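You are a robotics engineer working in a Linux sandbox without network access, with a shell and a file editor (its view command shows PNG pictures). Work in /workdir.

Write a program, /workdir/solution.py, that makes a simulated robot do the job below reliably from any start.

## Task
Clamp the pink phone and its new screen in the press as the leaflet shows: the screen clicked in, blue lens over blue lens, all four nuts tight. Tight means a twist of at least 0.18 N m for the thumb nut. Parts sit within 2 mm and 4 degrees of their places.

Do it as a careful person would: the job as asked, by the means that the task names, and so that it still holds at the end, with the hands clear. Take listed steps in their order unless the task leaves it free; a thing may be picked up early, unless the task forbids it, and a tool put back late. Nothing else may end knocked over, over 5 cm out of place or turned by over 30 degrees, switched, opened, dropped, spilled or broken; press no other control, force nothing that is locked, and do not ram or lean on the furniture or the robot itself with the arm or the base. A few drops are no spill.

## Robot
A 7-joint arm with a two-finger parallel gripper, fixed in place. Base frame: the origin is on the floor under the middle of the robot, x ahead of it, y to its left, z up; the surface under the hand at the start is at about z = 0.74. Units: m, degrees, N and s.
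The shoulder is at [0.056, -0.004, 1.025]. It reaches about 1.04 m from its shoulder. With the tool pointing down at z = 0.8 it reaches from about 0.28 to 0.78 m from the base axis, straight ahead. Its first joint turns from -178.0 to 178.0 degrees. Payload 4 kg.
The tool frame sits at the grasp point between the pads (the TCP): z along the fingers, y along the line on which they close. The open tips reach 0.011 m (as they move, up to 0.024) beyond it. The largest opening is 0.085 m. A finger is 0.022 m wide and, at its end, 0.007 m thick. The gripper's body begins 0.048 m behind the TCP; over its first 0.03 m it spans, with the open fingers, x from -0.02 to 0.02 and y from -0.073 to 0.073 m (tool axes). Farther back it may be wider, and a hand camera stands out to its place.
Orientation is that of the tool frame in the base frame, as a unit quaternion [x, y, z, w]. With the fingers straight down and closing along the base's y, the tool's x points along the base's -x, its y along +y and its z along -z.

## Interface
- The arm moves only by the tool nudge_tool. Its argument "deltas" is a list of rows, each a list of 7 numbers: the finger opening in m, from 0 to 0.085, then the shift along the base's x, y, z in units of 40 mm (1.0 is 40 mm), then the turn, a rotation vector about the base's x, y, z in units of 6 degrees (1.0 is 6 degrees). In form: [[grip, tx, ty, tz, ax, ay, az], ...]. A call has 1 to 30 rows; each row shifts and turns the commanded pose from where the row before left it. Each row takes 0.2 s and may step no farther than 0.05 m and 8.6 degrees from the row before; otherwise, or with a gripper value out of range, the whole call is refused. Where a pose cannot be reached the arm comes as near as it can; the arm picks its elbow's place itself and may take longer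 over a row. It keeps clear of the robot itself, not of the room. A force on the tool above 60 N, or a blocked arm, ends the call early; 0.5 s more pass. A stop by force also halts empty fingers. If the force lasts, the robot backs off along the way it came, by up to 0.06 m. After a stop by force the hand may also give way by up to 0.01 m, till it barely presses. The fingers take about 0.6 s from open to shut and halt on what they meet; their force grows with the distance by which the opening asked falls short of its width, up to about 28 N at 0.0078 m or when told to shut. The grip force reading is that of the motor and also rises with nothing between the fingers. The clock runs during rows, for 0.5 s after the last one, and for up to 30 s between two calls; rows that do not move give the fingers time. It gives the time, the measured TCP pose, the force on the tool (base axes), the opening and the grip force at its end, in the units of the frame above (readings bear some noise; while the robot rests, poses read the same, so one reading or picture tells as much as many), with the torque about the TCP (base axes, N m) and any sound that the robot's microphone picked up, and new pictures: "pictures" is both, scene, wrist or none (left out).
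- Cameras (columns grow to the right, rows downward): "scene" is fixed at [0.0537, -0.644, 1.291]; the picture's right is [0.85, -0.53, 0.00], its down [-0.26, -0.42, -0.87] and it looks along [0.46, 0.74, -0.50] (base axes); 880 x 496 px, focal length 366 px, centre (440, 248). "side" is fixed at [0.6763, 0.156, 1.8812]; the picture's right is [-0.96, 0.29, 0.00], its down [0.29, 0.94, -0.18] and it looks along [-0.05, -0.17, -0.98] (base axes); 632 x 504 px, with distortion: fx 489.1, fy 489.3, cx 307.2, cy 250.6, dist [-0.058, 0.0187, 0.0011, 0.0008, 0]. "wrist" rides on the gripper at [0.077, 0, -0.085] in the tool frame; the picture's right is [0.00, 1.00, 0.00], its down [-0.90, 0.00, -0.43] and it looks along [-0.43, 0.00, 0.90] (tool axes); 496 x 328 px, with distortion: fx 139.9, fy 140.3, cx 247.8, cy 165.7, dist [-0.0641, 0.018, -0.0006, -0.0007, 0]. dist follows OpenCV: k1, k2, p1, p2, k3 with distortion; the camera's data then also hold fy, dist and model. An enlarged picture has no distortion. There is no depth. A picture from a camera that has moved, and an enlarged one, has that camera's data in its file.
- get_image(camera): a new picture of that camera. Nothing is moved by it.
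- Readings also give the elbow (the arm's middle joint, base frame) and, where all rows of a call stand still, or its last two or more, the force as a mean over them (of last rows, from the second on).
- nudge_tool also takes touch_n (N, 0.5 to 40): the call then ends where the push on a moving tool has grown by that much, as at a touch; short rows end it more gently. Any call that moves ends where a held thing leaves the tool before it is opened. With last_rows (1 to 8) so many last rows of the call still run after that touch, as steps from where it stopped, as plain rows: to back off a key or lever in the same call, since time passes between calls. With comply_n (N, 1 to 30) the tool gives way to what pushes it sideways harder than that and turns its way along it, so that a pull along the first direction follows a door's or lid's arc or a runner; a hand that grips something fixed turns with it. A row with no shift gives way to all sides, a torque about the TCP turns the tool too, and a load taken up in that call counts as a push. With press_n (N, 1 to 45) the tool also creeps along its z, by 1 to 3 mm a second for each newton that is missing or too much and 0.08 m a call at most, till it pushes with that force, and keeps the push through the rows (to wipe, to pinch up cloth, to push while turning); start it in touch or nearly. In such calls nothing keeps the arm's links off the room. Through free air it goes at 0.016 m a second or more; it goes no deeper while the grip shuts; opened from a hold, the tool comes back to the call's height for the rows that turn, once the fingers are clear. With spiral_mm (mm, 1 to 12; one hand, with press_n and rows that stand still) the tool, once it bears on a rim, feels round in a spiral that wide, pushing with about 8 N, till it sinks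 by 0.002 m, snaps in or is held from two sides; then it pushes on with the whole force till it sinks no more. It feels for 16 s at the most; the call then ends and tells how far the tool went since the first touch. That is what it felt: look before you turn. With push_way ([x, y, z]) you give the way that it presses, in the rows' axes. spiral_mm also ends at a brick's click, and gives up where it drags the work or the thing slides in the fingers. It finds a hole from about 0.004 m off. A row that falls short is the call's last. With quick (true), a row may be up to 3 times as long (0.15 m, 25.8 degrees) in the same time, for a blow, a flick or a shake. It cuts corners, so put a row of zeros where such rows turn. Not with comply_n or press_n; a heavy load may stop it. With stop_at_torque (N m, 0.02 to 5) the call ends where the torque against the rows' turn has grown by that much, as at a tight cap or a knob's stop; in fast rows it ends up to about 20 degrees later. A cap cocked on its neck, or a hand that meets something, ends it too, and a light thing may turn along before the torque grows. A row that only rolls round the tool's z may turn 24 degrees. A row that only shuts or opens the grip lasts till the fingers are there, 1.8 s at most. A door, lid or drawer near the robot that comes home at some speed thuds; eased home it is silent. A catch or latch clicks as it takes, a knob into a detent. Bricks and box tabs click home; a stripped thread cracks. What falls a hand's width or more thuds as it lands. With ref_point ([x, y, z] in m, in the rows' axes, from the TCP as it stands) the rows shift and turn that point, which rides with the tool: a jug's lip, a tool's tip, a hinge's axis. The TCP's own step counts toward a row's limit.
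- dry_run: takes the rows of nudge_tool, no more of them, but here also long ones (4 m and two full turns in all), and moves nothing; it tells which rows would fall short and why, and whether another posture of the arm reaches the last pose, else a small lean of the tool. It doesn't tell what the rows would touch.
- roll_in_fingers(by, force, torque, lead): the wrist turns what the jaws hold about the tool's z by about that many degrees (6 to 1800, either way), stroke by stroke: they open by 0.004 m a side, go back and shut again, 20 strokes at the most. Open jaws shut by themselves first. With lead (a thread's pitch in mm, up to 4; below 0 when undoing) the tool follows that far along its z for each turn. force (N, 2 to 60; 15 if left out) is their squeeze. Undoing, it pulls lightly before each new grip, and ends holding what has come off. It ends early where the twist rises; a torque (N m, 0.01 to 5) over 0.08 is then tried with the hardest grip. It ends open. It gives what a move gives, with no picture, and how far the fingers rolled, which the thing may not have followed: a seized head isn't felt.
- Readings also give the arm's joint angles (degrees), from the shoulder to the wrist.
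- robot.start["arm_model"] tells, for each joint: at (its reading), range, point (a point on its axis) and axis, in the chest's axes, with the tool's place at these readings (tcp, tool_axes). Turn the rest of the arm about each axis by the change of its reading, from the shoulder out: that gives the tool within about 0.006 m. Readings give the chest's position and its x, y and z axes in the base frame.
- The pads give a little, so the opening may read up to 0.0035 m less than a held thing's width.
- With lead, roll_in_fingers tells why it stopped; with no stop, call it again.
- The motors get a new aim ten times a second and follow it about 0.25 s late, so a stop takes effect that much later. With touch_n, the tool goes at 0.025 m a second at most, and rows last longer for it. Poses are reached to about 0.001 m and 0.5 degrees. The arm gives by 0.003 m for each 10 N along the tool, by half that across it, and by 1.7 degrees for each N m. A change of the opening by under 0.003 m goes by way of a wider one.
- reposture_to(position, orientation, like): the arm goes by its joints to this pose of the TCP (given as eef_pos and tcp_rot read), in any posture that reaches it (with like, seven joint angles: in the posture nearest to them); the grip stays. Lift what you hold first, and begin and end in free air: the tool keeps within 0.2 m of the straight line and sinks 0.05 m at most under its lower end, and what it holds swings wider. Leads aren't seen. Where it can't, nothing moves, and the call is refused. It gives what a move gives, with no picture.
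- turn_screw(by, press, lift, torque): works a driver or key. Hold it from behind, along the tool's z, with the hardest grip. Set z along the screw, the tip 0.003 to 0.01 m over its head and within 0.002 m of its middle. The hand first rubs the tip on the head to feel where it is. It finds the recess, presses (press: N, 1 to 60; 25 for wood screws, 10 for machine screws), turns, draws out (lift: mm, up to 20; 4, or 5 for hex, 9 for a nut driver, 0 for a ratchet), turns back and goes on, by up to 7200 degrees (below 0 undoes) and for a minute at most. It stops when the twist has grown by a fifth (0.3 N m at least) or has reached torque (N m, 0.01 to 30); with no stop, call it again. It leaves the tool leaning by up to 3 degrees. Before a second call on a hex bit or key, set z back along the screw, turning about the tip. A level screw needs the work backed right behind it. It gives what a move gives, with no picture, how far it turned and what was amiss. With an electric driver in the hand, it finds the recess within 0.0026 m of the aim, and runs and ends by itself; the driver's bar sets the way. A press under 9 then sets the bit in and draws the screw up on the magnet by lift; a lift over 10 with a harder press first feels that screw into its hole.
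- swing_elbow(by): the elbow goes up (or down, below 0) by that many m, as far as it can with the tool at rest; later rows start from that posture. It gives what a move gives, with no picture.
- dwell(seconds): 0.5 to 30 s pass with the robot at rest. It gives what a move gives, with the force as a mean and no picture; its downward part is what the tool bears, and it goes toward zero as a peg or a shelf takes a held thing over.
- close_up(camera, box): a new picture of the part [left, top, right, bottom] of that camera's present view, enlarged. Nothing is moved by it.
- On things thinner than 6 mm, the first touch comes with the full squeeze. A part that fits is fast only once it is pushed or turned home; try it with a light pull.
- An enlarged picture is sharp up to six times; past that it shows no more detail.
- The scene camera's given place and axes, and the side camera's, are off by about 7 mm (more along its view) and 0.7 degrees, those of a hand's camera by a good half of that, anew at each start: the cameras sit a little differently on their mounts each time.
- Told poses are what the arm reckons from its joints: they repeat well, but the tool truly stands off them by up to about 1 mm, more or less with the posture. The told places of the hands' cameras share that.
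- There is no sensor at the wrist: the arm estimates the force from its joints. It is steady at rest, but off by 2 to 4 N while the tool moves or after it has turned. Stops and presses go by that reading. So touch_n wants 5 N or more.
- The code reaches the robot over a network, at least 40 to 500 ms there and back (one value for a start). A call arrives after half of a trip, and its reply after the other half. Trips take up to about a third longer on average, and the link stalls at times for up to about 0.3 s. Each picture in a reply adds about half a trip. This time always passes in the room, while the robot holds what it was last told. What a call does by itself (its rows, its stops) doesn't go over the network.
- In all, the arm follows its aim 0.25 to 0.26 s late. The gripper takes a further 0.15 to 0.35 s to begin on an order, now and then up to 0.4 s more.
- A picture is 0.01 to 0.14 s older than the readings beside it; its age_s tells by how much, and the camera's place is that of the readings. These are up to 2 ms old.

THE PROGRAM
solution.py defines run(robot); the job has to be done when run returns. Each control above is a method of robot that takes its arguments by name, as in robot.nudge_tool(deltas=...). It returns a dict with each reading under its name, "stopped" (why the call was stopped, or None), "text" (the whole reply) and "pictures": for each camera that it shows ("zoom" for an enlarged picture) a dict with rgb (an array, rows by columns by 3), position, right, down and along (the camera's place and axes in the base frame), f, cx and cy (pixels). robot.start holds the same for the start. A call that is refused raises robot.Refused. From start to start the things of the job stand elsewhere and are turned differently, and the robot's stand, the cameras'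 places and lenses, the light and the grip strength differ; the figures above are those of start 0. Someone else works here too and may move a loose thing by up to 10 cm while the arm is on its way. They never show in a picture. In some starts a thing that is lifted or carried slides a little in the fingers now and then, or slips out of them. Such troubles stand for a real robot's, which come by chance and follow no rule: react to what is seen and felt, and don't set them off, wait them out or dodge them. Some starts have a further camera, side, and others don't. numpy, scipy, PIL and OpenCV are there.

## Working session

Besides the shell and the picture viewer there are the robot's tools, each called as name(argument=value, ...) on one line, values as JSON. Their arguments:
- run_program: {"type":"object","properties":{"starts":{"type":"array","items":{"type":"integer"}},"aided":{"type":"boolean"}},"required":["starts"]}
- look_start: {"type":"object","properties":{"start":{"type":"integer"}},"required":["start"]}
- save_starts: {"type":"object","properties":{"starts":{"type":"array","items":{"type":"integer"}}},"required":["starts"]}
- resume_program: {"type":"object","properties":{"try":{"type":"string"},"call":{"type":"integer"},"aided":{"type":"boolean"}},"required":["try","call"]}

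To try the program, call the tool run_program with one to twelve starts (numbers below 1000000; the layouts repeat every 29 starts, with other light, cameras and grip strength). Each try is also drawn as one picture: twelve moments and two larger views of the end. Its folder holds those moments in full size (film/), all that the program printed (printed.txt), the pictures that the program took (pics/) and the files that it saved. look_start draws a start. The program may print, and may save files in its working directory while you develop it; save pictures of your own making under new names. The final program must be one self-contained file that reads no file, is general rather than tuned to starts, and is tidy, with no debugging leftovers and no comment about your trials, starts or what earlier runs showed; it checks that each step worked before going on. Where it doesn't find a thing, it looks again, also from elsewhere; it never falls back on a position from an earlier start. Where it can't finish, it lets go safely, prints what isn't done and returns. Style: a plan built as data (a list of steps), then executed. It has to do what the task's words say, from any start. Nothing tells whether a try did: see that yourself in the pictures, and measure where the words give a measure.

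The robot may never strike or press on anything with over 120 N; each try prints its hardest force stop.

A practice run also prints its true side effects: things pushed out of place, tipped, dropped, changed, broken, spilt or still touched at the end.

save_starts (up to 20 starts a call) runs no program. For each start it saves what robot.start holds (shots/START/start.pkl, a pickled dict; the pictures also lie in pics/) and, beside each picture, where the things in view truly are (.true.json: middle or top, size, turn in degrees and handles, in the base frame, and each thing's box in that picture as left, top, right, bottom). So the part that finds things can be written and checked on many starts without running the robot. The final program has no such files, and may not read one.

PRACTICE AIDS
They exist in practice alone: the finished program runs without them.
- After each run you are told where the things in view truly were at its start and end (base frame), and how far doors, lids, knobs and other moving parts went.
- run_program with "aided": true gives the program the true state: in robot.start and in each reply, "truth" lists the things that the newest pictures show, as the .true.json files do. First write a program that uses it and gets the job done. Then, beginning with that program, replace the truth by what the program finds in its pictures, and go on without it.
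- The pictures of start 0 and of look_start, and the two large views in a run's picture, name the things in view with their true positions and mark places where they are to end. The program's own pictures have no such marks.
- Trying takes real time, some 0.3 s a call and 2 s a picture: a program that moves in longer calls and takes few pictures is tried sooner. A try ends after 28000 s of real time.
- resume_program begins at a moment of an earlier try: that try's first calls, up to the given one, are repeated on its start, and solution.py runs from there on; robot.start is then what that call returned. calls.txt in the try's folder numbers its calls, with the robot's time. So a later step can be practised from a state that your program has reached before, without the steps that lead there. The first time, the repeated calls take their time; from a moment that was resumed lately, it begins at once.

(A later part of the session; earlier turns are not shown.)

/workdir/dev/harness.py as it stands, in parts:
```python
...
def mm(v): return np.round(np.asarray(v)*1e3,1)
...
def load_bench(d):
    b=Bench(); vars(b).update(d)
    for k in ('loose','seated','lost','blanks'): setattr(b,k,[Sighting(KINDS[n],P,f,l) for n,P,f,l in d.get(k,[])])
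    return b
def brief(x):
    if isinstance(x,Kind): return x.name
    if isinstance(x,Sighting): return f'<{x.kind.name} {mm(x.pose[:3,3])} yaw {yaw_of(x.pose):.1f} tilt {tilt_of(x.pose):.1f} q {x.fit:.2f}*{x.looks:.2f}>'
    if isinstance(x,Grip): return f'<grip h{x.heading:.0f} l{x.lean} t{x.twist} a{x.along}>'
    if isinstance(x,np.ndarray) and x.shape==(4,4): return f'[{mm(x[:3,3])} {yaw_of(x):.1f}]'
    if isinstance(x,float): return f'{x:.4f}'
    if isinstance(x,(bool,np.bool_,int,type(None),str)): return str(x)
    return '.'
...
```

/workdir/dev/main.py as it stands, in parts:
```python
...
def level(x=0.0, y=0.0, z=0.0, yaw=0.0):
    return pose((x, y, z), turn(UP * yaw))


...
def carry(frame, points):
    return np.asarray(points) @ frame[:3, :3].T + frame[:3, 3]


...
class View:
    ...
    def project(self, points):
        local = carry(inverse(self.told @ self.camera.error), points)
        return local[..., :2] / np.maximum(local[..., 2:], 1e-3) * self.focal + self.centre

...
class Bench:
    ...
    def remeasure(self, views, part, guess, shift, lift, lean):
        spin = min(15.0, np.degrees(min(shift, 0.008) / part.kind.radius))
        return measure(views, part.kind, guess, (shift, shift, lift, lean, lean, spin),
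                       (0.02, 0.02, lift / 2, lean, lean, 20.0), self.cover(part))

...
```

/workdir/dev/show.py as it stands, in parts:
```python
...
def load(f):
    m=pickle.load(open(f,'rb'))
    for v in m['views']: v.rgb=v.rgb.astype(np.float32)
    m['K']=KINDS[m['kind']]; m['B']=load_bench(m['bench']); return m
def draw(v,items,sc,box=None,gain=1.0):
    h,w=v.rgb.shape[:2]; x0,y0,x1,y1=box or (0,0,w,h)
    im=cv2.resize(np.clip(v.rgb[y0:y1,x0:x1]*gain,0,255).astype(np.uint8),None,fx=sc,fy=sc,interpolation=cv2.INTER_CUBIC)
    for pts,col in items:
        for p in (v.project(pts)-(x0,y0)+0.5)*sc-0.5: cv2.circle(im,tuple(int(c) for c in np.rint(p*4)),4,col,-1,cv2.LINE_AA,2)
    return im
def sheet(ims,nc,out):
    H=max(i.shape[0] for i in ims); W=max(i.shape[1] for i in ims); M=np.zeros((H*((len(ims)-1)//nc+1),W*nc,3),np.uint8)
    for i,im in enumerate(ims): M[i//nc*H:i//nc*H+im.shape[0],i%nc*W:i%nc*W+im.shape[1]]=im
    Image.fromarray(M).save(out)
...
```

```bash
cd /workdir; cat dev/harness.py; cat solution.py; cat dev/dev_solution.py; cat dev/build.sh dev/edit.py
```

```text
"""dev only: logging, state saving and resuming"""
import sys,pickle,time,traceback,copy,builtins
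import numpy as np
import main
from main import *
np.set_printoptions(suppress=True,linewidth=200)
KINDS={k.name:k for k in [PRESS,LEAFLET,*KIT]}
TRUE={'end stop':'end stop','silicone bed':'silicone bed','phone':'pink phone body','screen':'white phone screen','pressing pad':'pressing pad','pressure plate':'pressure plate','cross bar':'cross bar','thumb nut':'thumb nut'}
def mm(v): return np.round(np.asarray(v)*1e3,1)
class Proxy:
    def __init__(s,robot,base=0): s.r=robot; s.start=robot.start; s.Refused=robot.Refused; s.n=base; s.log=open('trace.txt','w'); s.last=robot.start; s.truth=None; s.hook=None
    def say(s,*a): s.log.write(' '.join(str(x) for x in a)+'\n'); s.log.flush()
    def __getattr__(s,name):
        f=getattr(s.r,name)
        def call(**k):
            if s.hook: s.hook(name,k)
            r=f(**k); s.n+=1
            if r.get('truth'): s.truth=r['truth']
            a={x:(len(y) if x=='deltas' else y) for x,y in k.items() if x not in ('position','orientation','like','camera')}
            if 'eef_pos' in r:
                s.last=r
                extra={x:y for x,y in r.items() if x not in ('time_s','eef_pos','tcp_rot','contact_force','torque','grip_width','gripper_force','joint angles','elbow','chest position','chest axes','text','pictures','stopped','truth','mean force') and not x.startswith('joints allow') and not x.startswith('stopped in')}
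                a=' '.join(f'{x[:5]}={y}' for x,y in a.items())
                st=(r['stopped'] or '').replace('the force on the tool changed by as much as was asked','TOUCH').replace('stopped in ','')[:50].split('; the comm')[0]
                s.say(f"{s.n} {name[:5]} {a} t={r['time_s']} p={r['eef_pos']} F={r['contact_force']} w={r['grip_width']} j={np.round(r['joint angles']).astype(int).tolist()} {st} {extra or ''}".replace(', ',','))
            else: s.say(s.n,name,a.get('box',''))
            return r
        return call
class Cam: pass
def strip(view):
    v=copy.copy(view); v.camera=Cam(); v.camera.error=view.camera.error.copy(); v.camera.mount=view.camera.mount; v.rgb=v.rgb.astype(np.uint8); return v
def dump_bench(b):
    d=dict(vars(b)); 
    for k in ('loose','seated','lost','blanks'): d[k]=[(p.kind.name,p.pose.copy(),p.fit,p.looks) for p in d[k]]
    return d
def load_bench(d):
    b=Bench(); vars(b).update(d)
    for k in ('loose','seated','lost','blanks'): setattr(b,k,[Sighting(KINDS[n],P,f,l) for n,P,f,l in d.get(k,[])])
    return b
def brief(x):
    if isinstance(x,Kind): return x.name
    if isinstance(x,Sighting): return f'<{x.kind.name} {mm(x.pose[:3,3])} yaw {yaw_of(x.pose):.1f} tilt {tilt_of(x.pose):.1f} q {x.fit:.2f}*{x.looks:.2f}>'
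    if isinstance(x,Grip): return f'<grip h{x.heading:.0f} l{x.lean} t{x.twist} a{x.along}>'
    if isinstance(x,np.ndarray) and x.shape==(4,4): return f'[{mm(x[:3,3])} {yaw_of(x):.1f}]'
    if isinstance(x,float): return f'{x:.4f}'
    if isinstance(x,(bool,np.bool_,int,type(None),str)): return str(x)
    return '.'
def true_of(px,s):
    ts=px.truth if isinstance(px.truth,list) else (px.truth or {}).get('things',[])
    ts=[t for t in ts if t['name']==TRUE.get(s.kind.name)]
    if not ts: return ''
    c=carry(s.pose,[0,s.kind.outline[:,1].max()/2+s.kind.outline[:,1].min()/2,-s.kind.thickness/2]); t=min(ts,key=lambda t:np.linalg.norm(t['centre']-c))
    return f"true-seen={mm(t['centre']-c)} tilt {t['tilt']}"
def setup(robot,state=None):
    st=pickle.load(open(state,'rb')) if state else None
    if st:
        for k in ('arm_model',): robot.start[k]=st['start'][k]
        robot.start['pictures']=dict(robot.start.get('pictures') or {}); robot.start['pictures']['wrist']=st['start']['pictures']['wrist']
    px=Proxy(robot,st['calls'] if st else 0); w=Worker(px)
    w.first=st['start'] if st else {k:robot.start[k] for k in ('arm_model','pictures')}
    if st:
        w.camera.error,w.camera.mount=st['error'],st['mount']; w.bench=load_bench(st['bench']); w.arm.grip=st['grip']
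    orig=main.measure; w.records=[]
    def measure(views,kind,guess,spans,leeway,screen=None):
        r=orig(views,kind,guess,spans,leeway,screen)
        f=sys._getframe(1); who=f.f_code.co_name
        while who.startswith('<'): f=f.f_back; who=f.f_code.co_name
        callers=[x.name for x in traceback.extract_stack()]
        if not {'find','calibrate','take_stock','study'}&set(callers):
            d=inverse(guess)@r.pose
            px.say(f"   m{len(w.records):03d} {who} {kind.name} fit={r.fit:.2f} all={r.outline:.2f} looks={r.looks:.2f} d={mm(d[:3,3])} r={np.round(turn_of(d),1)} {true_of(px,r)}")
            pickle.dump(dict(views=[strip(v) for v in views],kind=kind.name,guess=guess,spans=spans,leeway=leeway,pose=r.pose,bench=dump_bench(w.bench)|dict(bare=None,cells=None),call=px.n,truth=px.truth),open(f'm{len(w.records):03d}.pkl','wb'))
            w.records.append(0)
        return r
    main.measure=measure
    def wrap_method(cls,name):
        f=getattr(cls,name)
        def g(self,*a,**k):
            px.say(f' > {name}',*map(brief,a)); r=f(self,*a,**k)
            if r is not None: px.say(f' < {name}',brief(r))
            return r
        setattr(cls,name,g)
    for name in ('pick','put_aside','feel_top','coax','recover','let_go','seen_at','line_up','locate','tip_over'):
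        if hasattr(Worker,name): wrap_method(Worker,name)
    study=Bench.study
    def study_(self,views,part):
        t=time.process_time(); r=study(self,views,part)
        px.say(f"   m{len(w.records):03d} study {len(views)} views cpu {time.process_time()-t:.0f} {brief(r)} {true_of(px,r)}")
        pickle.dump(dict(views=[strip(v) for v in views],kind=part.kind.name,guess=part.pose,pose=r.pose,bench=dump_bench(w.bench)|dict(bare=None,cells=None),call=px.n,truth=px.truth),open(f'm{len(w.records):03d}.pkl','wb')); w.records.append(0)
        return r
    Bench.study=study_
    ts=Bench.take_stock; w.stocks=0
    def take_stock(self,views,*a):
        pickle.dump(dict(views=[strip(v) for v in views],bench=dump_bench(self),call=px.n,truth=px.truth,args=a),open(f'stock{w.stocks}.pkl','wb')); w.stocks+=1
        t=time.process_time(); ts(self,views,*a)
        px.say(f'   stock{w.stocks-1} cpu {time.process_time()-t:.0f} missing',[k.name for k,c in self.missing().items() if c])
        for p in self.loose: px.say('    ',brief(p),true_of(px,p))
    Bench.take_stock=take_stock
    return w,px
def save(w,px,name):
    pickle.dump(dict(start=w.first,calls=px.n,error=w.camera.error,mount=w.camera.mount,bench=dump_bench(w.bench),aim=w.arm.aim,grip=w.arm.grip),open(f'state_{name}.pkl','wb'))
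def steps(robot,state=None,first=0,last=99,prepare=None):
    w,px=setup(robot,state); t0=time.time()
    if prepare: prepare(w,px)
    def log(*a): px.say('!!',*a); ('left the tool' in str(a[0])) or builtins.print(f'@{px.n}',str(a[0])[:90])
    main.print=log
    for i,step in enumerate(PLAN):
        if not first<=i<=last: continue
        px.say(f'== {i} {step[0]}')
        if not carry_out(px,w,*step): print('FAILED at',i); break
        save(w,px,i+1)
    else: print('DONE')
    print(f'real {time.time()-t0:.0f}s cpu {time.process_time():.0f}s')
    return w,px
def scene(w,px,at=None,r=35):
    at=w.bench.press[:3,3]+UP*0.02 if at is None else at
    sc=w.first['pictures']['scene']; p=carry(inverse(camera_pose(sc)),at); u,v=p[:2]/p[2]*sc['f']+(sc['cx'],sc['cy'])
    px.close_up(camera='scene',box=[int(u-r),int(v-r*0.6),int(u+r),int(v+r*0.55)])
def news(r):
    std=('time_s','eef_pos','tcp_rot','contact_force','torque','grip_width','gripper_force','joint angles','elbow','chest','joints allow','mean force')
    return [l for l in r['text'].split('\n') if not l.startswith(std)]
def which(robot):
    import glob
    p=np.array(robot.start['pictures']['scene']['position'])
    for f in glob.glob('/workdir/shots/*/start.pkl'):
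        if np.allclose(pickle.load(open(f,'rb'))['pictures']['scene']['position'],p,atol=1e-5): return int(f.split('/')[-2])
    return -1
def injector(chance=0.45,kinds=None,window=(0.3,9.0),most=2,seed=0):
    """drop held parts at random moments"""
    def prepare(w,px):
        rng=np.random.default_rng(int(abs(px.start['pictures']['scene']['position'][0])*1e6)+seed)
        st=dict(part=None,at=None,count={}); raw=px.r
        class R:
            Refused=raw.Refused
            def __getattr__(s,n): return getattr(raw,n)
            def nudge_tool(s,**k):
                now=px.last['time_s']
                if w.held is None: st['part']=None
                elif st['part'] is not w.held:
                    st['part']=w.held; key=(w.held.kind.name,len(w.bench.seated))
                    go=(kinds is None or w.held.kind in kinds) and st['count'].get(key,0)<most and rng.random()<chance*(0.5 if st['count'].get(key) else 1)
                    st['at']=now+rng.uniform(*window) if go else None; st['key']=key
                rows=k['deltas']
                if w.held is not None and st['at'] and len(k)==1 and now+0.2*len(rows)+0.7>st['at']:
                    i=int(np.clip((st['at']-now)/0.2,0,min(len(rows),26))); g=rows[0][0]; st['at']=None
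                    st['count'][st['key']]=st['count'].get(st['key'],0)+1
                    tail=(rows[i:i+3]+[[0]*7]*4)[:4]; wide=min(0.085,w.width+0.008)
                    raw.nudge_tool(deltas=rows[:i]+[[wide,*r[1:]] for r in tail]); px.n+=1
                    r=dict(raw.nudge_tool(deltas=[[g,0,0,0,0,0,0]]*4)); r['stopped']='stopped in row 1: the held thing left the tool'
                    px.say('   DROP',w.held.kind.name,r['eef_pos']); return r
                return raw.nudge_tool(**k)
        px.r=R()
    return prepare
def no_screwing():
    PLAN[10:]=[(f'set nut {n}',Worker.seat,NUT,level(*s,NUT_SET),STUD_HEIGHT) for n,s in enumerate(STUDS,1)]
import sys
sys.path.insert(0,'/workdir/dev')
from harness import *
def run(robot):
    no_screwing()
    w,px=steps(robot,prepare=injector(0.5))
    scene(w,px,r=45)
import sys
sys.path.insert(0,'/workdir/dev')
from harness import *
def run(robot):
    w,px=steps(robot)
    scene(w,px,r=45)
#!/bin/sh
cd /workdir/dev && cat src/*.py > main.py && python3 -m py_compile main.py
def path(f): return '/workdir/dev/src/'+f+('' if f.endswith('.py') else '.py')
def sub(f,a,b):
    f=path(f); s=open(f).read(); assert s.count(a)==1,(f,a,s.count(a)); open(f,'w').write(s.replace(a,b))
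def swap(f,start,end,new):
    f=path(f); s=open(f).read(); a=s.index(start); b=s.index(end,a) if end else len(s); open(f,'w').write(s[:a]+new+s[b:])
```

```bash
cd /workdir; ls runs/025_start32 | tr '\n' ' ' | cut -c1-1500; echo; grep -nE "^==|!!|DROP|stock|pressure plate" runs/025_start32/trace.txt | cut -c1-200 | head -80
```

```text
calls.txt film film.png m000.pkl m001.pkl m002.pkl m003.pkl m004.pkl m005.pkl m006.pkl m007.pkl m008.pkl m009.pkl m010.pkl m011.pkl m012.pkl m013.pkl m014.pkl m015.pkl m016.pkl m017.pkl m018.pkl m019.pkl m020.pkl m021.pkl m022.pkl m023.pkl m024.pkl m025.pkl m026.pkl m027.pkl m028.pkl m029.pkl m030.pkl m031.pkl m032.pkl m033.pkl m034.pkl m035.pkl m036.pkl m037.pkl m038.pkl m039.pkl m040.pkl m041.pkl m042.pkl m043.pkl m044.pkl m045.pkl m046.pkl m047.pkl m048.pkl m049.pkl m050.pkl m051.pkl m052.pkl m053.pkl m054.pkl m055.pkl m056.pkl m057.pkl m058.pkl m059.pkl m060.pkl m061.pkl m062.pkl m063.pkl m064.pkl m065.pkl m066.pkl pics printed.txt solution.py state_1.pkl state_2.pkl state_3.pkl state_4.pkl state_5.pkl state_6.pkl state_7.pkl stock0.pkl stock1.pkl stock10.pkl stock11.pkl stock2.pkl stock3.pkl stock4.pkl stock5.pkl stock6.pkl stock7.pkl stock8.pkl stock9.pkl trace.txt 

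1:== 0 survey the table
46:   stock0 cpu 26 missing []
59:     <pressure plate [ 601.8 -282.4  759. ] yaw 87.5 tilt 0.0 q 0.67*1.00> true-seen=[ 0.2 -0.6 -0. ] tilt 0
60:== 1 set the first end stop
88:   DROP end stop [0.6415, -0.1076, 0.8128]
90:!! set the first end stop: the arm stopped short (stopped in row 1: the held thing left the tool)
115:   stock1 cpu 18 missing []
122:     <pressure plate [ 602.1 -283.4  758.6] yaw 87.8 tilt 0.1 q 0.90*1.00> true-seen=[-0.1  0.4  0.4] tilt 0
184:== 2 set the second end stop
225:   DROP end stop [0.6108, 0.3358, 0.8196]
227:!! set the second end stop: the arm stopped short (stopped in row 1: the held thing left the tool)
252:   stock2 cpu 3 missing []
256:     <pressure plate [ 601.8 -283.2  760.3] yaw 87.7 tilt 0.1 q 1.00*1.00> true-seen=[ 0.2  0.2 -1.3] tilt 0
281:   DROP end stop [0.6376, 0.0661, 0.8538]
283:!! set the second end stop: the arm stopped short (stopped in row 1: the held thing left the tool)
308:   stock3 cpu 5 missing []
316:     <pressure plate [ 603.  -283.9  759.7] yaw 87.6 tilt 0.2 q 0.75*1.00> true-seen=[-0.9  0.9 -0.7] tilt 0
390:== 3 lay in the bed
407:   DROP silicone bed [0.5426, 0.1932, 0.8203]
409:!! lay in the bed: the arm stopped short (stopped in row 1: the held thing left the tool)
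434:   stock4 cpu 7 missing []
445:     <pressure plate [ 706.1 -299.   747.5] yaw 87.6 tilt 0.0 q 0.99*1.00> true-seen=[-104.1   16.    11.5] tilt 0
500:== 4 lay in the phone
548:== 5 click in the screen
576:   DROP screen [0.6393, -0.0313, 0.8436]
578:!! click in the screen: the arm stopped short (stopped in row 1: the held thing left the tool)
603:   stock5 cpu 28 missing []
612:     <pressure plate [ 706.1 -299.   747.5] yaw 87.6 tilt 0.0 q 0.70*0.70> true-seen=[-104.1   16.    11.5] tilt 0
631:== 6 lay on the pad
659:   DROP pressing pad [0.6407, -0.0293, 0.8032]
661:!! lay on the pad: the arm stopped short (stopped in row 1: the held thing left the tool)
686:   stock6 cpu 2 missing []
693:     <pressure plate [ 706.1 -299.1  747.4] yaw 87.9 tilt 0.1 q 0.71*1.00> true-seen=[-104.1   16.1   11.6] tilt 0
789:== 7 lay on the plate
790:!! lay on the plate: the pressure plate cannot be reached
815:   stock7 cpu 20 missing []
822:     <pressure plate [ 708.8 -299.5  747. ] yaw 88.3 tilt 0.1 q 0.59*0.83> true-seen=[-106.8   16.5   12. ] tilt 0
823:!! lay on the plate: the pressure plate cannot be reached
848:   stock8 cpu 1 missing []
853:     <pressure plate [ 707.2 -299.3  746.3] yaw 87.3 tilt 0.1 q 0.99*0.96> true-seen=[-105.2   16.3   12.7] tilt 0
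856: > pick <pressure plate [ 707.2 -299.3  746.3] yaw 87.3 tilt 0.1 q 0.99*0.96> <grip h0 l0 t0 a0.0>
861: > locate <pressure plate [ 707.2 -299.3  746.3] yaw 87.3 tilt 0.1 q 0.99*0.96>
863:   m063 remeasure pressure plate fit=0.50 all=0.58 looks=1.00 d=[ 0.2  0.5 -0.9] r=[-0.  -0.1  0.5] true-seen=[-104.7   16.    13.6] tilt 0
875:   m064 study 4 views cpu 3 <pressure plate [ 707.6 -301.9  739.6] yaw 87.7 tilt 0.3 q 0.87*1.00> true-seen=[-105.6   18.9   19.4] tilt 0
880:!! lay on the plate: the fingers met something on their way to the pressure plate
905:   stock9 cpu 11 missing []
912:     <pressure plate [ 707.6 -301.9  739.6] yaw 87.7 tilt 0.3 q 0.70*0.70> true-seen=[-105.6   18.9   19.4] tilt 0
913:!! lay on the plate: the pressure plate cannot be reached
938:   stock10 cpu 1 missing []
945:     <pressure plate [ 708.  -300.1  740.9] yaw 87.6 tilt 0.4 q 0.70*1.00> true-seen=[-106.    17.1   18.1] tilt 0
946:!! lay on the plate: the pressure plate cannot be reached
971:   stock11 cpu 4 missing []
978:     <pressure plate [ 707.7 -299.   747.7] yaw 87.6 tilt 0.0 q 0.68*1.00> true-seen=[-105.7   16.    11.3] tilt 0
979: > pick <pressure plate [ 707.7 -299.   747.7] yaw 87.6 tilt 0.0 q 0.68*1.00> <grip h0 l0 t0 a0.0>
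984: > locate <pressure plate [ 707.7 -299.   747.7] yaw 87.6 tilt 0.0 q 0.68*1.00>
986:   m065 remeasure pressure plate fit=0.92 all=0.94 looks=1.00 d=[ 2.3  1.3 -0.1] r=[ 0.  -0.   0.1] true-seen=[-104.5   13.7   11.5] tilt 0
998:   m066 study 4 views cpu 3 <pressure plate [ 707.5 -302.2  739.5] yaw 87.7 tilt 0.2 q 0.83*1.00> true-seen=[-105.5   19.2   19.5] tilt 0
1001:!! lay on the plate: the pressure plate cannot be reached
```

```bash
cd /workdir; cat dev/show.py dev/showall.py dev/t_drop.py dev/t_stock.py; for s in 33 34 35 36 39; do echo "#### $s"; grep -nE "!!|DROP|stock. cpu" runs/025_start$s/trace.txt | cut -c1-150 | tail -14; done
```

```text
"""show.py OUT SCALE NCOLS file.pkl[:x0,y0,x1,y1] ... : fitted outlines over the pictures"""
import sys,pickle
from harness import *
from PIL import Image
def load(f):
    m=pickle.load(open(f,'rb'))
    for v in m['views']: v.rgb=v.rgb.astype(np.float32)
    m['K']=KINDS[m['kind']]; m['B']=load_bench(m['bench']); return m
def draw(v,items,sc,box=None,gain=1.0):
    h,w=v.rgb.shape[:2]; x0,y0,x1,y1=box or (0,0,w,h)
    im=cv2.resize(np.clip(v.rgb[y0:y1,x0:x1]*gain,0,255).astype(np.uint8),None,fx=sc,fy=sc,interpolation=cv2.INTER_CUBIC)
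    for pts,col in items:
        for p in (v.project(pts)-(x0,y0)+0.5)*sc-0.5: cv2.circle(im,tuple(int(c) for c in np.rint(p*4)),4,col,-1,cv2.LINE_AA,2)
    return im
def sheet(ims,nc,out):
    H=max(i.shape[0] for i in ims); W=max(i.shape[1] for i in ims); M=np.zeros((H*((len(ims)-1)//nc+1),W*nc,3),np.uint8)
    for i,im in enumerate(ims): M[i//nc*H:i//nc*H+im.shape[0],i%nc*W:i%nc*W+im.shape[1]]=im
    Image.fromarray(M).save(out)
if __name__=='__main__':
    out,sc,nc=sys.argv[1],float(sys.argv[2]),int(sys.argv[3]); ims=[]
    for a in sys.argv[4:]:
        f,_,b=a.partition(':'); m=load(f); K=m['K']; v=m['views'][0]
        ims.append(draw(v,[(carry(m['pose'],K.points[K.role!='foot']),(0,255,0))],sc,tuple(map(int,b.split(','))) if b else None,min(2.5,max(1,100/v.rgb.mean()))))
    sheet(ims,nc,out)
import sys
from show import *
out,sc,nc=sys.argv[1],float(sys.argv[2]),int(sys.argv[3]); ims=[]
for a in sys.argv[4:]:
    f,_,k=a.partition(':'); m=load(f); K=m['K']
    for i in (map(int,k) if k else range(len(m['views']))):
        v=m['views'][i]; ims.append(draw(v,[(carry(m['pose'],K.points[K.role!='foot'][::2]),(0,255,0))],sc,None,min(2.5,max(1,100/v.rgb.mean()))))
sheet(ims,nc,out)
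import re,glob,sys,pickle
from harness import *
for f in sorted(sum((glob.glob(f'/workdir/runs/{r}*/trace.txt') for r in sys.argv[1:]),[])):
    L=open(f).read().split('\n'); d0=f.rsplit('/',1)[0]
    for i,l in enumerate(L):
        if not l.startswith('   DROP') and not (l.startswith('!!') and 'left the tool' in l and not any('DROP' in x for x in L[i-4:i])): continue
        m=re.match(r'   DROP (.*) \[(.*)\]',l)
        if not m: print(d0[-7:],'NATURAL',l[:40]); continue
        name,p=m[1],np.array(eval(m[2]))
        st=next((re.match(r'   (stock\d+)',x)[1] for x in L[i:] if x.startswith('   stock')),None)
        if not st: continue
        j=next(k for k in range(i,len(L)) if L[k].startswith('   '+st))
        seen=[x for x in L[j+1:j+15] if x.startswith('     <'+name)]
        seen=min(seen,key=lambda x:np.linalg.norm(np.array(x.split('[')[1].split(']')[0].split(),float)[:2]/1e3-p[:2]),default='  none')
        rest=[]
        for x in L[j:]:
            if x.startswith('== ') or x.startswith('   DROP'): break
            if x.startswith('!!'): rest.append(re.sub(r'the (end stop|silicone bed|phone|screen|pressing pad|pressure plate|cross bar|thumb nut)','X',x.split(': ',1)[1])[:24])
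        print(d0[-7:],name[-5:],st[5:],seen.strip()[len(name)+1:].replace('true-seen=','e'),'|',';'.join(rest[1:] if rest and 'stopped short' in rest[0] else rest))
import sys,json,glob,time,pickle
from harness import *
from multiprocessing import Pool
cv2.setNumThreads(1)
def truth(n):
    T={}
    for f in glob.glob(f'/workdir/shots/{n}/pics/*.true.json'):
        for t in json.load(open(f))['things']: T[(t['name'],tuple(t['centre']))]=t
    return [t for t in T.values() if t['name'] in TRUE.values()]
def one(a):
    n,f=a; d=pickle.load(open(f,'rb'))
    for v in d['views']: v.rgb=v.rgb.astype(np.float32)
    b=load_bench({k:v for k,v in d['bench'].items()}); b.seated=[]; b.spacers=b.spacers or []; t0=time.process_time(); b.take_stock(d['views']); dt=time.process_time()-t0
    T=truth(n); out=[]; worst=np.zeros(2); q=1
    for p in b.loose:
        c=carry(p.pose,[0,p.kind.outline[:,1].max()/2+p.kind.outline[:,1].min()/2,-p.kind.thickness/2])
        t=min((t for t in T if t['name']==TRUE[p.kind.name]),key=lambda t:np.linalg.norm(t['centre']-c)); e=mm(c-t['centre'])
        ey=wrap(yaw_of(p.pose)-t['yaw'],360 if p.kind.lens else 180) if p.kind not in (NUT,STOP) else 0
        bad=np.hypot(*e[:2])>4.5 or abs(e[2])>3.5 or abs(ey)>3 or p.quality<0.6 or tilt_of(p.pose)>2
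        if bad: out.append(f'{p.kind.name} e={e} yaw {ey:.0f} tilt {tilt_of(p.pose):.0f} q={p.fit:.2f}*{p.looks:.2f}')
        else: worst=np.maximum(worst,[np.hypot(*e[:2]),abs(e[2])]); q=min(q,p.quality)
    return f"{n} {f[-6:-4]} {dt:.0f}s miss {[k.name for k,c in b.missing().items() if c]} rest {np.round(worst,1)} q{q:.2f} "+' | '.join(out)
if __name__=='__main__':
    jobs=[(int(f.split('start')[1].split('/')[0]),f) for r in sys.argv[1:] for f in sorted(glob.glob(f'/workdir/runs/{r}_start*/stock0.pkl'))]
    with Pool(2) as P:
        for r in P.imap(one,jobs): print(r,flush=True)
#### 33
241:!! set the first end stop: the arm stopped short (stopped in row 1: the held thing left the tool; the commanded pose is now the measured one)
266:   stock3 cpu 36 missing []
403:   DROP end stop [0.4899, 0.4559, 0.8306]
405:!! set the second end stop: the arm stopped short (stopped in row 1: the held thing left the tool)
430:   stock4 cpu 11 missing []
490:!! set the second end stop: the end stop is not in the fingers
516:   stock5 cpu 20 missing []
549:!! set the second end stop: the end stop is not where it was seen
574:   stock6 cpu 19 missing ['end stop', 'silicone bed']
585:!! set the second end stop: no end stop is to be seen
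610:   stock7 cpu 20 missing []
736:!! set the second end stop: the end stop is not in the fingers
762:   stock8 cpu 11 missing []
844:!! set the second end stop: the end stop is not in the fingers
#### 34
46:   stock0 cpu 26 missing []
79:   DROP end stop [0.6398, 0.0418, 0.8548]
81:!! set the first end stop: the arm stopped short (stopped in row 1: the held thing left the tool)
106:   stock1 cpu 20 missing []
120:!! set the first end stop: the end stop cannot be reached
145:   stock2 cpu 17 missing []
179:!! set the first end stop: the end stop is not where it was seen
204:   stock3 cpu 29 missing []
238:!! set the first end stop: the end stop is not where it was seen
263:   stock4 cpu 26 missing []
277:!! set the first end stop: the end stop cannot be reached
302:   stock5 cpu 22 missing []
316:!! set the first end stop: the end stop cannot be reached
#### 35
46:   stock0 cpu 30 missing []
77:   DROP end stop [0.6394, -0.0088, 0.8543]
79:!! set the first end stop: the arm stopped short (stopped in row 1: the held thing left the tool)
104:   stock1 cpu 21 missing []
138:!! set the first end stop: the end stop is not where it was seen
163:   stock2 cpu 18 missing []
321:!! set the first end stop: the end stop has slid too far in the fingers
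356:   stock3 cpu 9 missing []
397:   DROP end stop [0.64, -0.0106, 0.8016]
399:!! set the first end stop: the arm stopped short (stopped in row 1: the held thing left the tool)
454:   stock4 cpu 8 missing []
514:!! set the first end stop: the end stop has slid too far in the fingers
549:   stock5 cpu 6 missing []
632:!! set the first end stop: the end stop does not lie in the fingers as expected
#### 36
164:   stock2 cpu 6 missing []
248:   DROP end stop [0.6126, 0.4304, 0.8201]
250:!! set the second end stop: the arm stopped short (stopped in row 1: the held thing left the tool)
275:   stock3 cpu 7 missing []
363:   DROP end stop [0.556, 0.3427, 0.8424]
365:!! set the second end stop: the arm stopped short (stopped in row 1: the held thing left the tool)
390:   stock4 cpu 6 missing []
403:!! set the second end stop: the end stop cannot be reached
428:   stock5 cpu 1 missing []
441:!! set the second end stop: the end stop cannot be reached
466:   stock6 cpu 2 missing []
479:!! set the second end stop: the end stop cannot be reached
504:   stock7 cpu 2 missing []
517:!! set the second end stop: the end stop cannot be reached
#### 39
463:!! lay on the pad: the arm stopped short (stopped in row 1: the held thing left the tool)
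488:   stock3 cpu 14 missing []
653:   DROP cross bar [0.6399, 0.1354, 0.8522]
655:!! set the first bar: the arm stopped short (stopped in row 1: the held thing left the tool)
680:   stock4 cpu 18 missing []
712:!! set the first bar: the cross bar is not in the fingers
737:   stock5 cpu 16 missing []
765:!! set the first bar: the cross bar is not where it was seen
790:   stock6 cpu 14 missing []
910:!! set the first bar: the cross bar is not in the fingers
935:   stock7 cpu 17 missing []
963:!! set the first bar: the cross bar is not where it was seen
988:   stock8 cpu 15 missing []
1015:!! set the first bar: the cross bar is not where it was seen
```

```bash
cd /workdir/dev; cat > t_ghost.py <<'EOF'
import sys
from show import *
d=pickle.load(open('/workdir/runs/025_start32/stock4.pkl','rb'))
for v in d['views']: v.rgb=v.rgb.astype(np.float32)
b=load_bench(d['bench'])
g=level(.7061,-.299,.7475,87.6); r=level(.6018,-.283,.759,87.6)
ims=[]
for v in d['views']:
    p=v.project(np.array([[.66,-.29,.755]]))[0]
    h,w=v.rgb.shape[:2]
    if 0<p[0]<w and 0<p[1]<h:
        box=(max(0,int(p[0]-130)),max(0,int(p[1]-110)),min(w,int(p[0]+130)),min(h,int(p[1]+110)))
        ims.append(draw(v,[(carry(g,PLATE.points[PLATE.role=='top'][::3]),(255,0,0)),(carry(r,PLATE.points[PLATE.role=='top'][::3]),(0,255,0))],2.5,box))
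sheet(ims,2,'/tmp/a.png')
part=[p for p in b.loose if p.kind is PLATE][0]; b.loose=[]
print(brief(b.remeasure(d['views'],part,part.pose,0.006,0.002,0.3)))
EOF
python3 t_ghost.py
```

```text
<pressure plate [ 601.7 -282.4  760. ] yaw 87.6 tilt 0.2 q 0.50*1.00>
```

View /tmp/a.png

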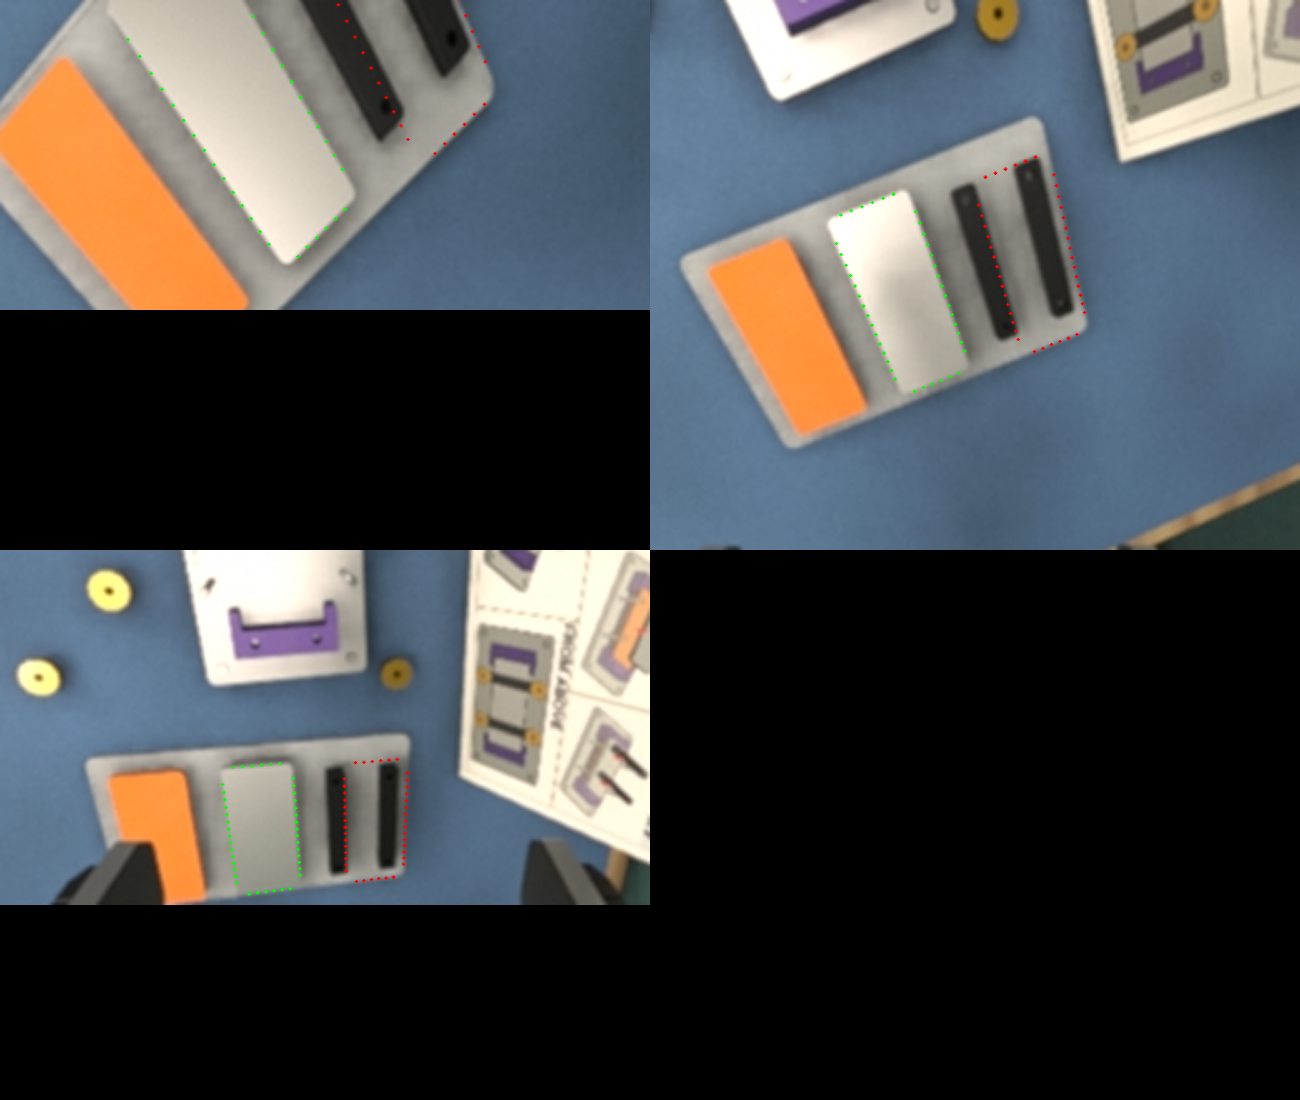

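```bash
cd /workdir/dev; cat > t_ghost.py <<'EOF'
import sys
from show import *
ims=[]
for f in sys.argv[1:]:
    d=pickle.load(open('/workdir/runs/'+f+'.pkl','rb'))
    for v in d['views']: v.rgb=v.rgb.astype(np.float32)
    b=load_bench(d['bench'])
    ts=d['truth'] if isinstance(d['truth'],list) else d['truth'].get('things',[])
    print(f,[(mm(t['centre']),t['tilt'],t.get('yaw')) for t in ts if t['name']=='end stop'], d['views'][0].rgb.shape, d['views'][0].focal)
    c=b.press[:3,3]
    vs=sorted(d['views'],key=lambda v:np.linalg.norm(v.project(c[None])[0]-v.centre))[:3]
    for v in vs:
        p=v.project(c[None])[0]; h,w=v.rgb.shape[:2]
        box=(max(0,int(p[0]-100)),max(0,int(p[1]-70)),min(w,int(p[0]+100)),min(h,int(p[1]+70)))
        ims.append(draw(v,[],2.2,box))
sheet(ims,3,'/tmp/a.png')
EOF
python3 t_ghost.py 025_start34/stock1 025_start35/stock1 025_start36/stock4; grep -A14 "stock1 cpu" ../runs/025_start34/trace.txt | grep "end stop"
```

```text
025_start34/stock1 [(array([644.,  57., 766.]), 0, -113.0), (array([863., 437., 752.]), 0, 143.0)] (324, 496, 3) 199.5
025_start35/stock1 [(array([650.,  21., 771.]), 90, 69.0), (array([723., 557., 752.]), 0, -43.0)] (324, 496, 3) 199.5
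025_start36/stock4 [(array([640.,  98., 766.]), 0, -90.0), (array([497., 404., 769.]), 0, 43.0)] (324, 496, 3) 199.5
     <end stop [858.1 443.5 762.9] yaw -127.2 tilt 0.1 q 0.95*1.00> true-seen=[-0.7 -2.3  1.1] tilt 0
     <end stop [831.4 439.3 780.9] yaw -129.3 tilt 3.2 q 0.63*1.00> true-seen=[ 26.5   2.7 -17. ] tilt 0
!! set the first end stop: the end stop cannot be reached
```

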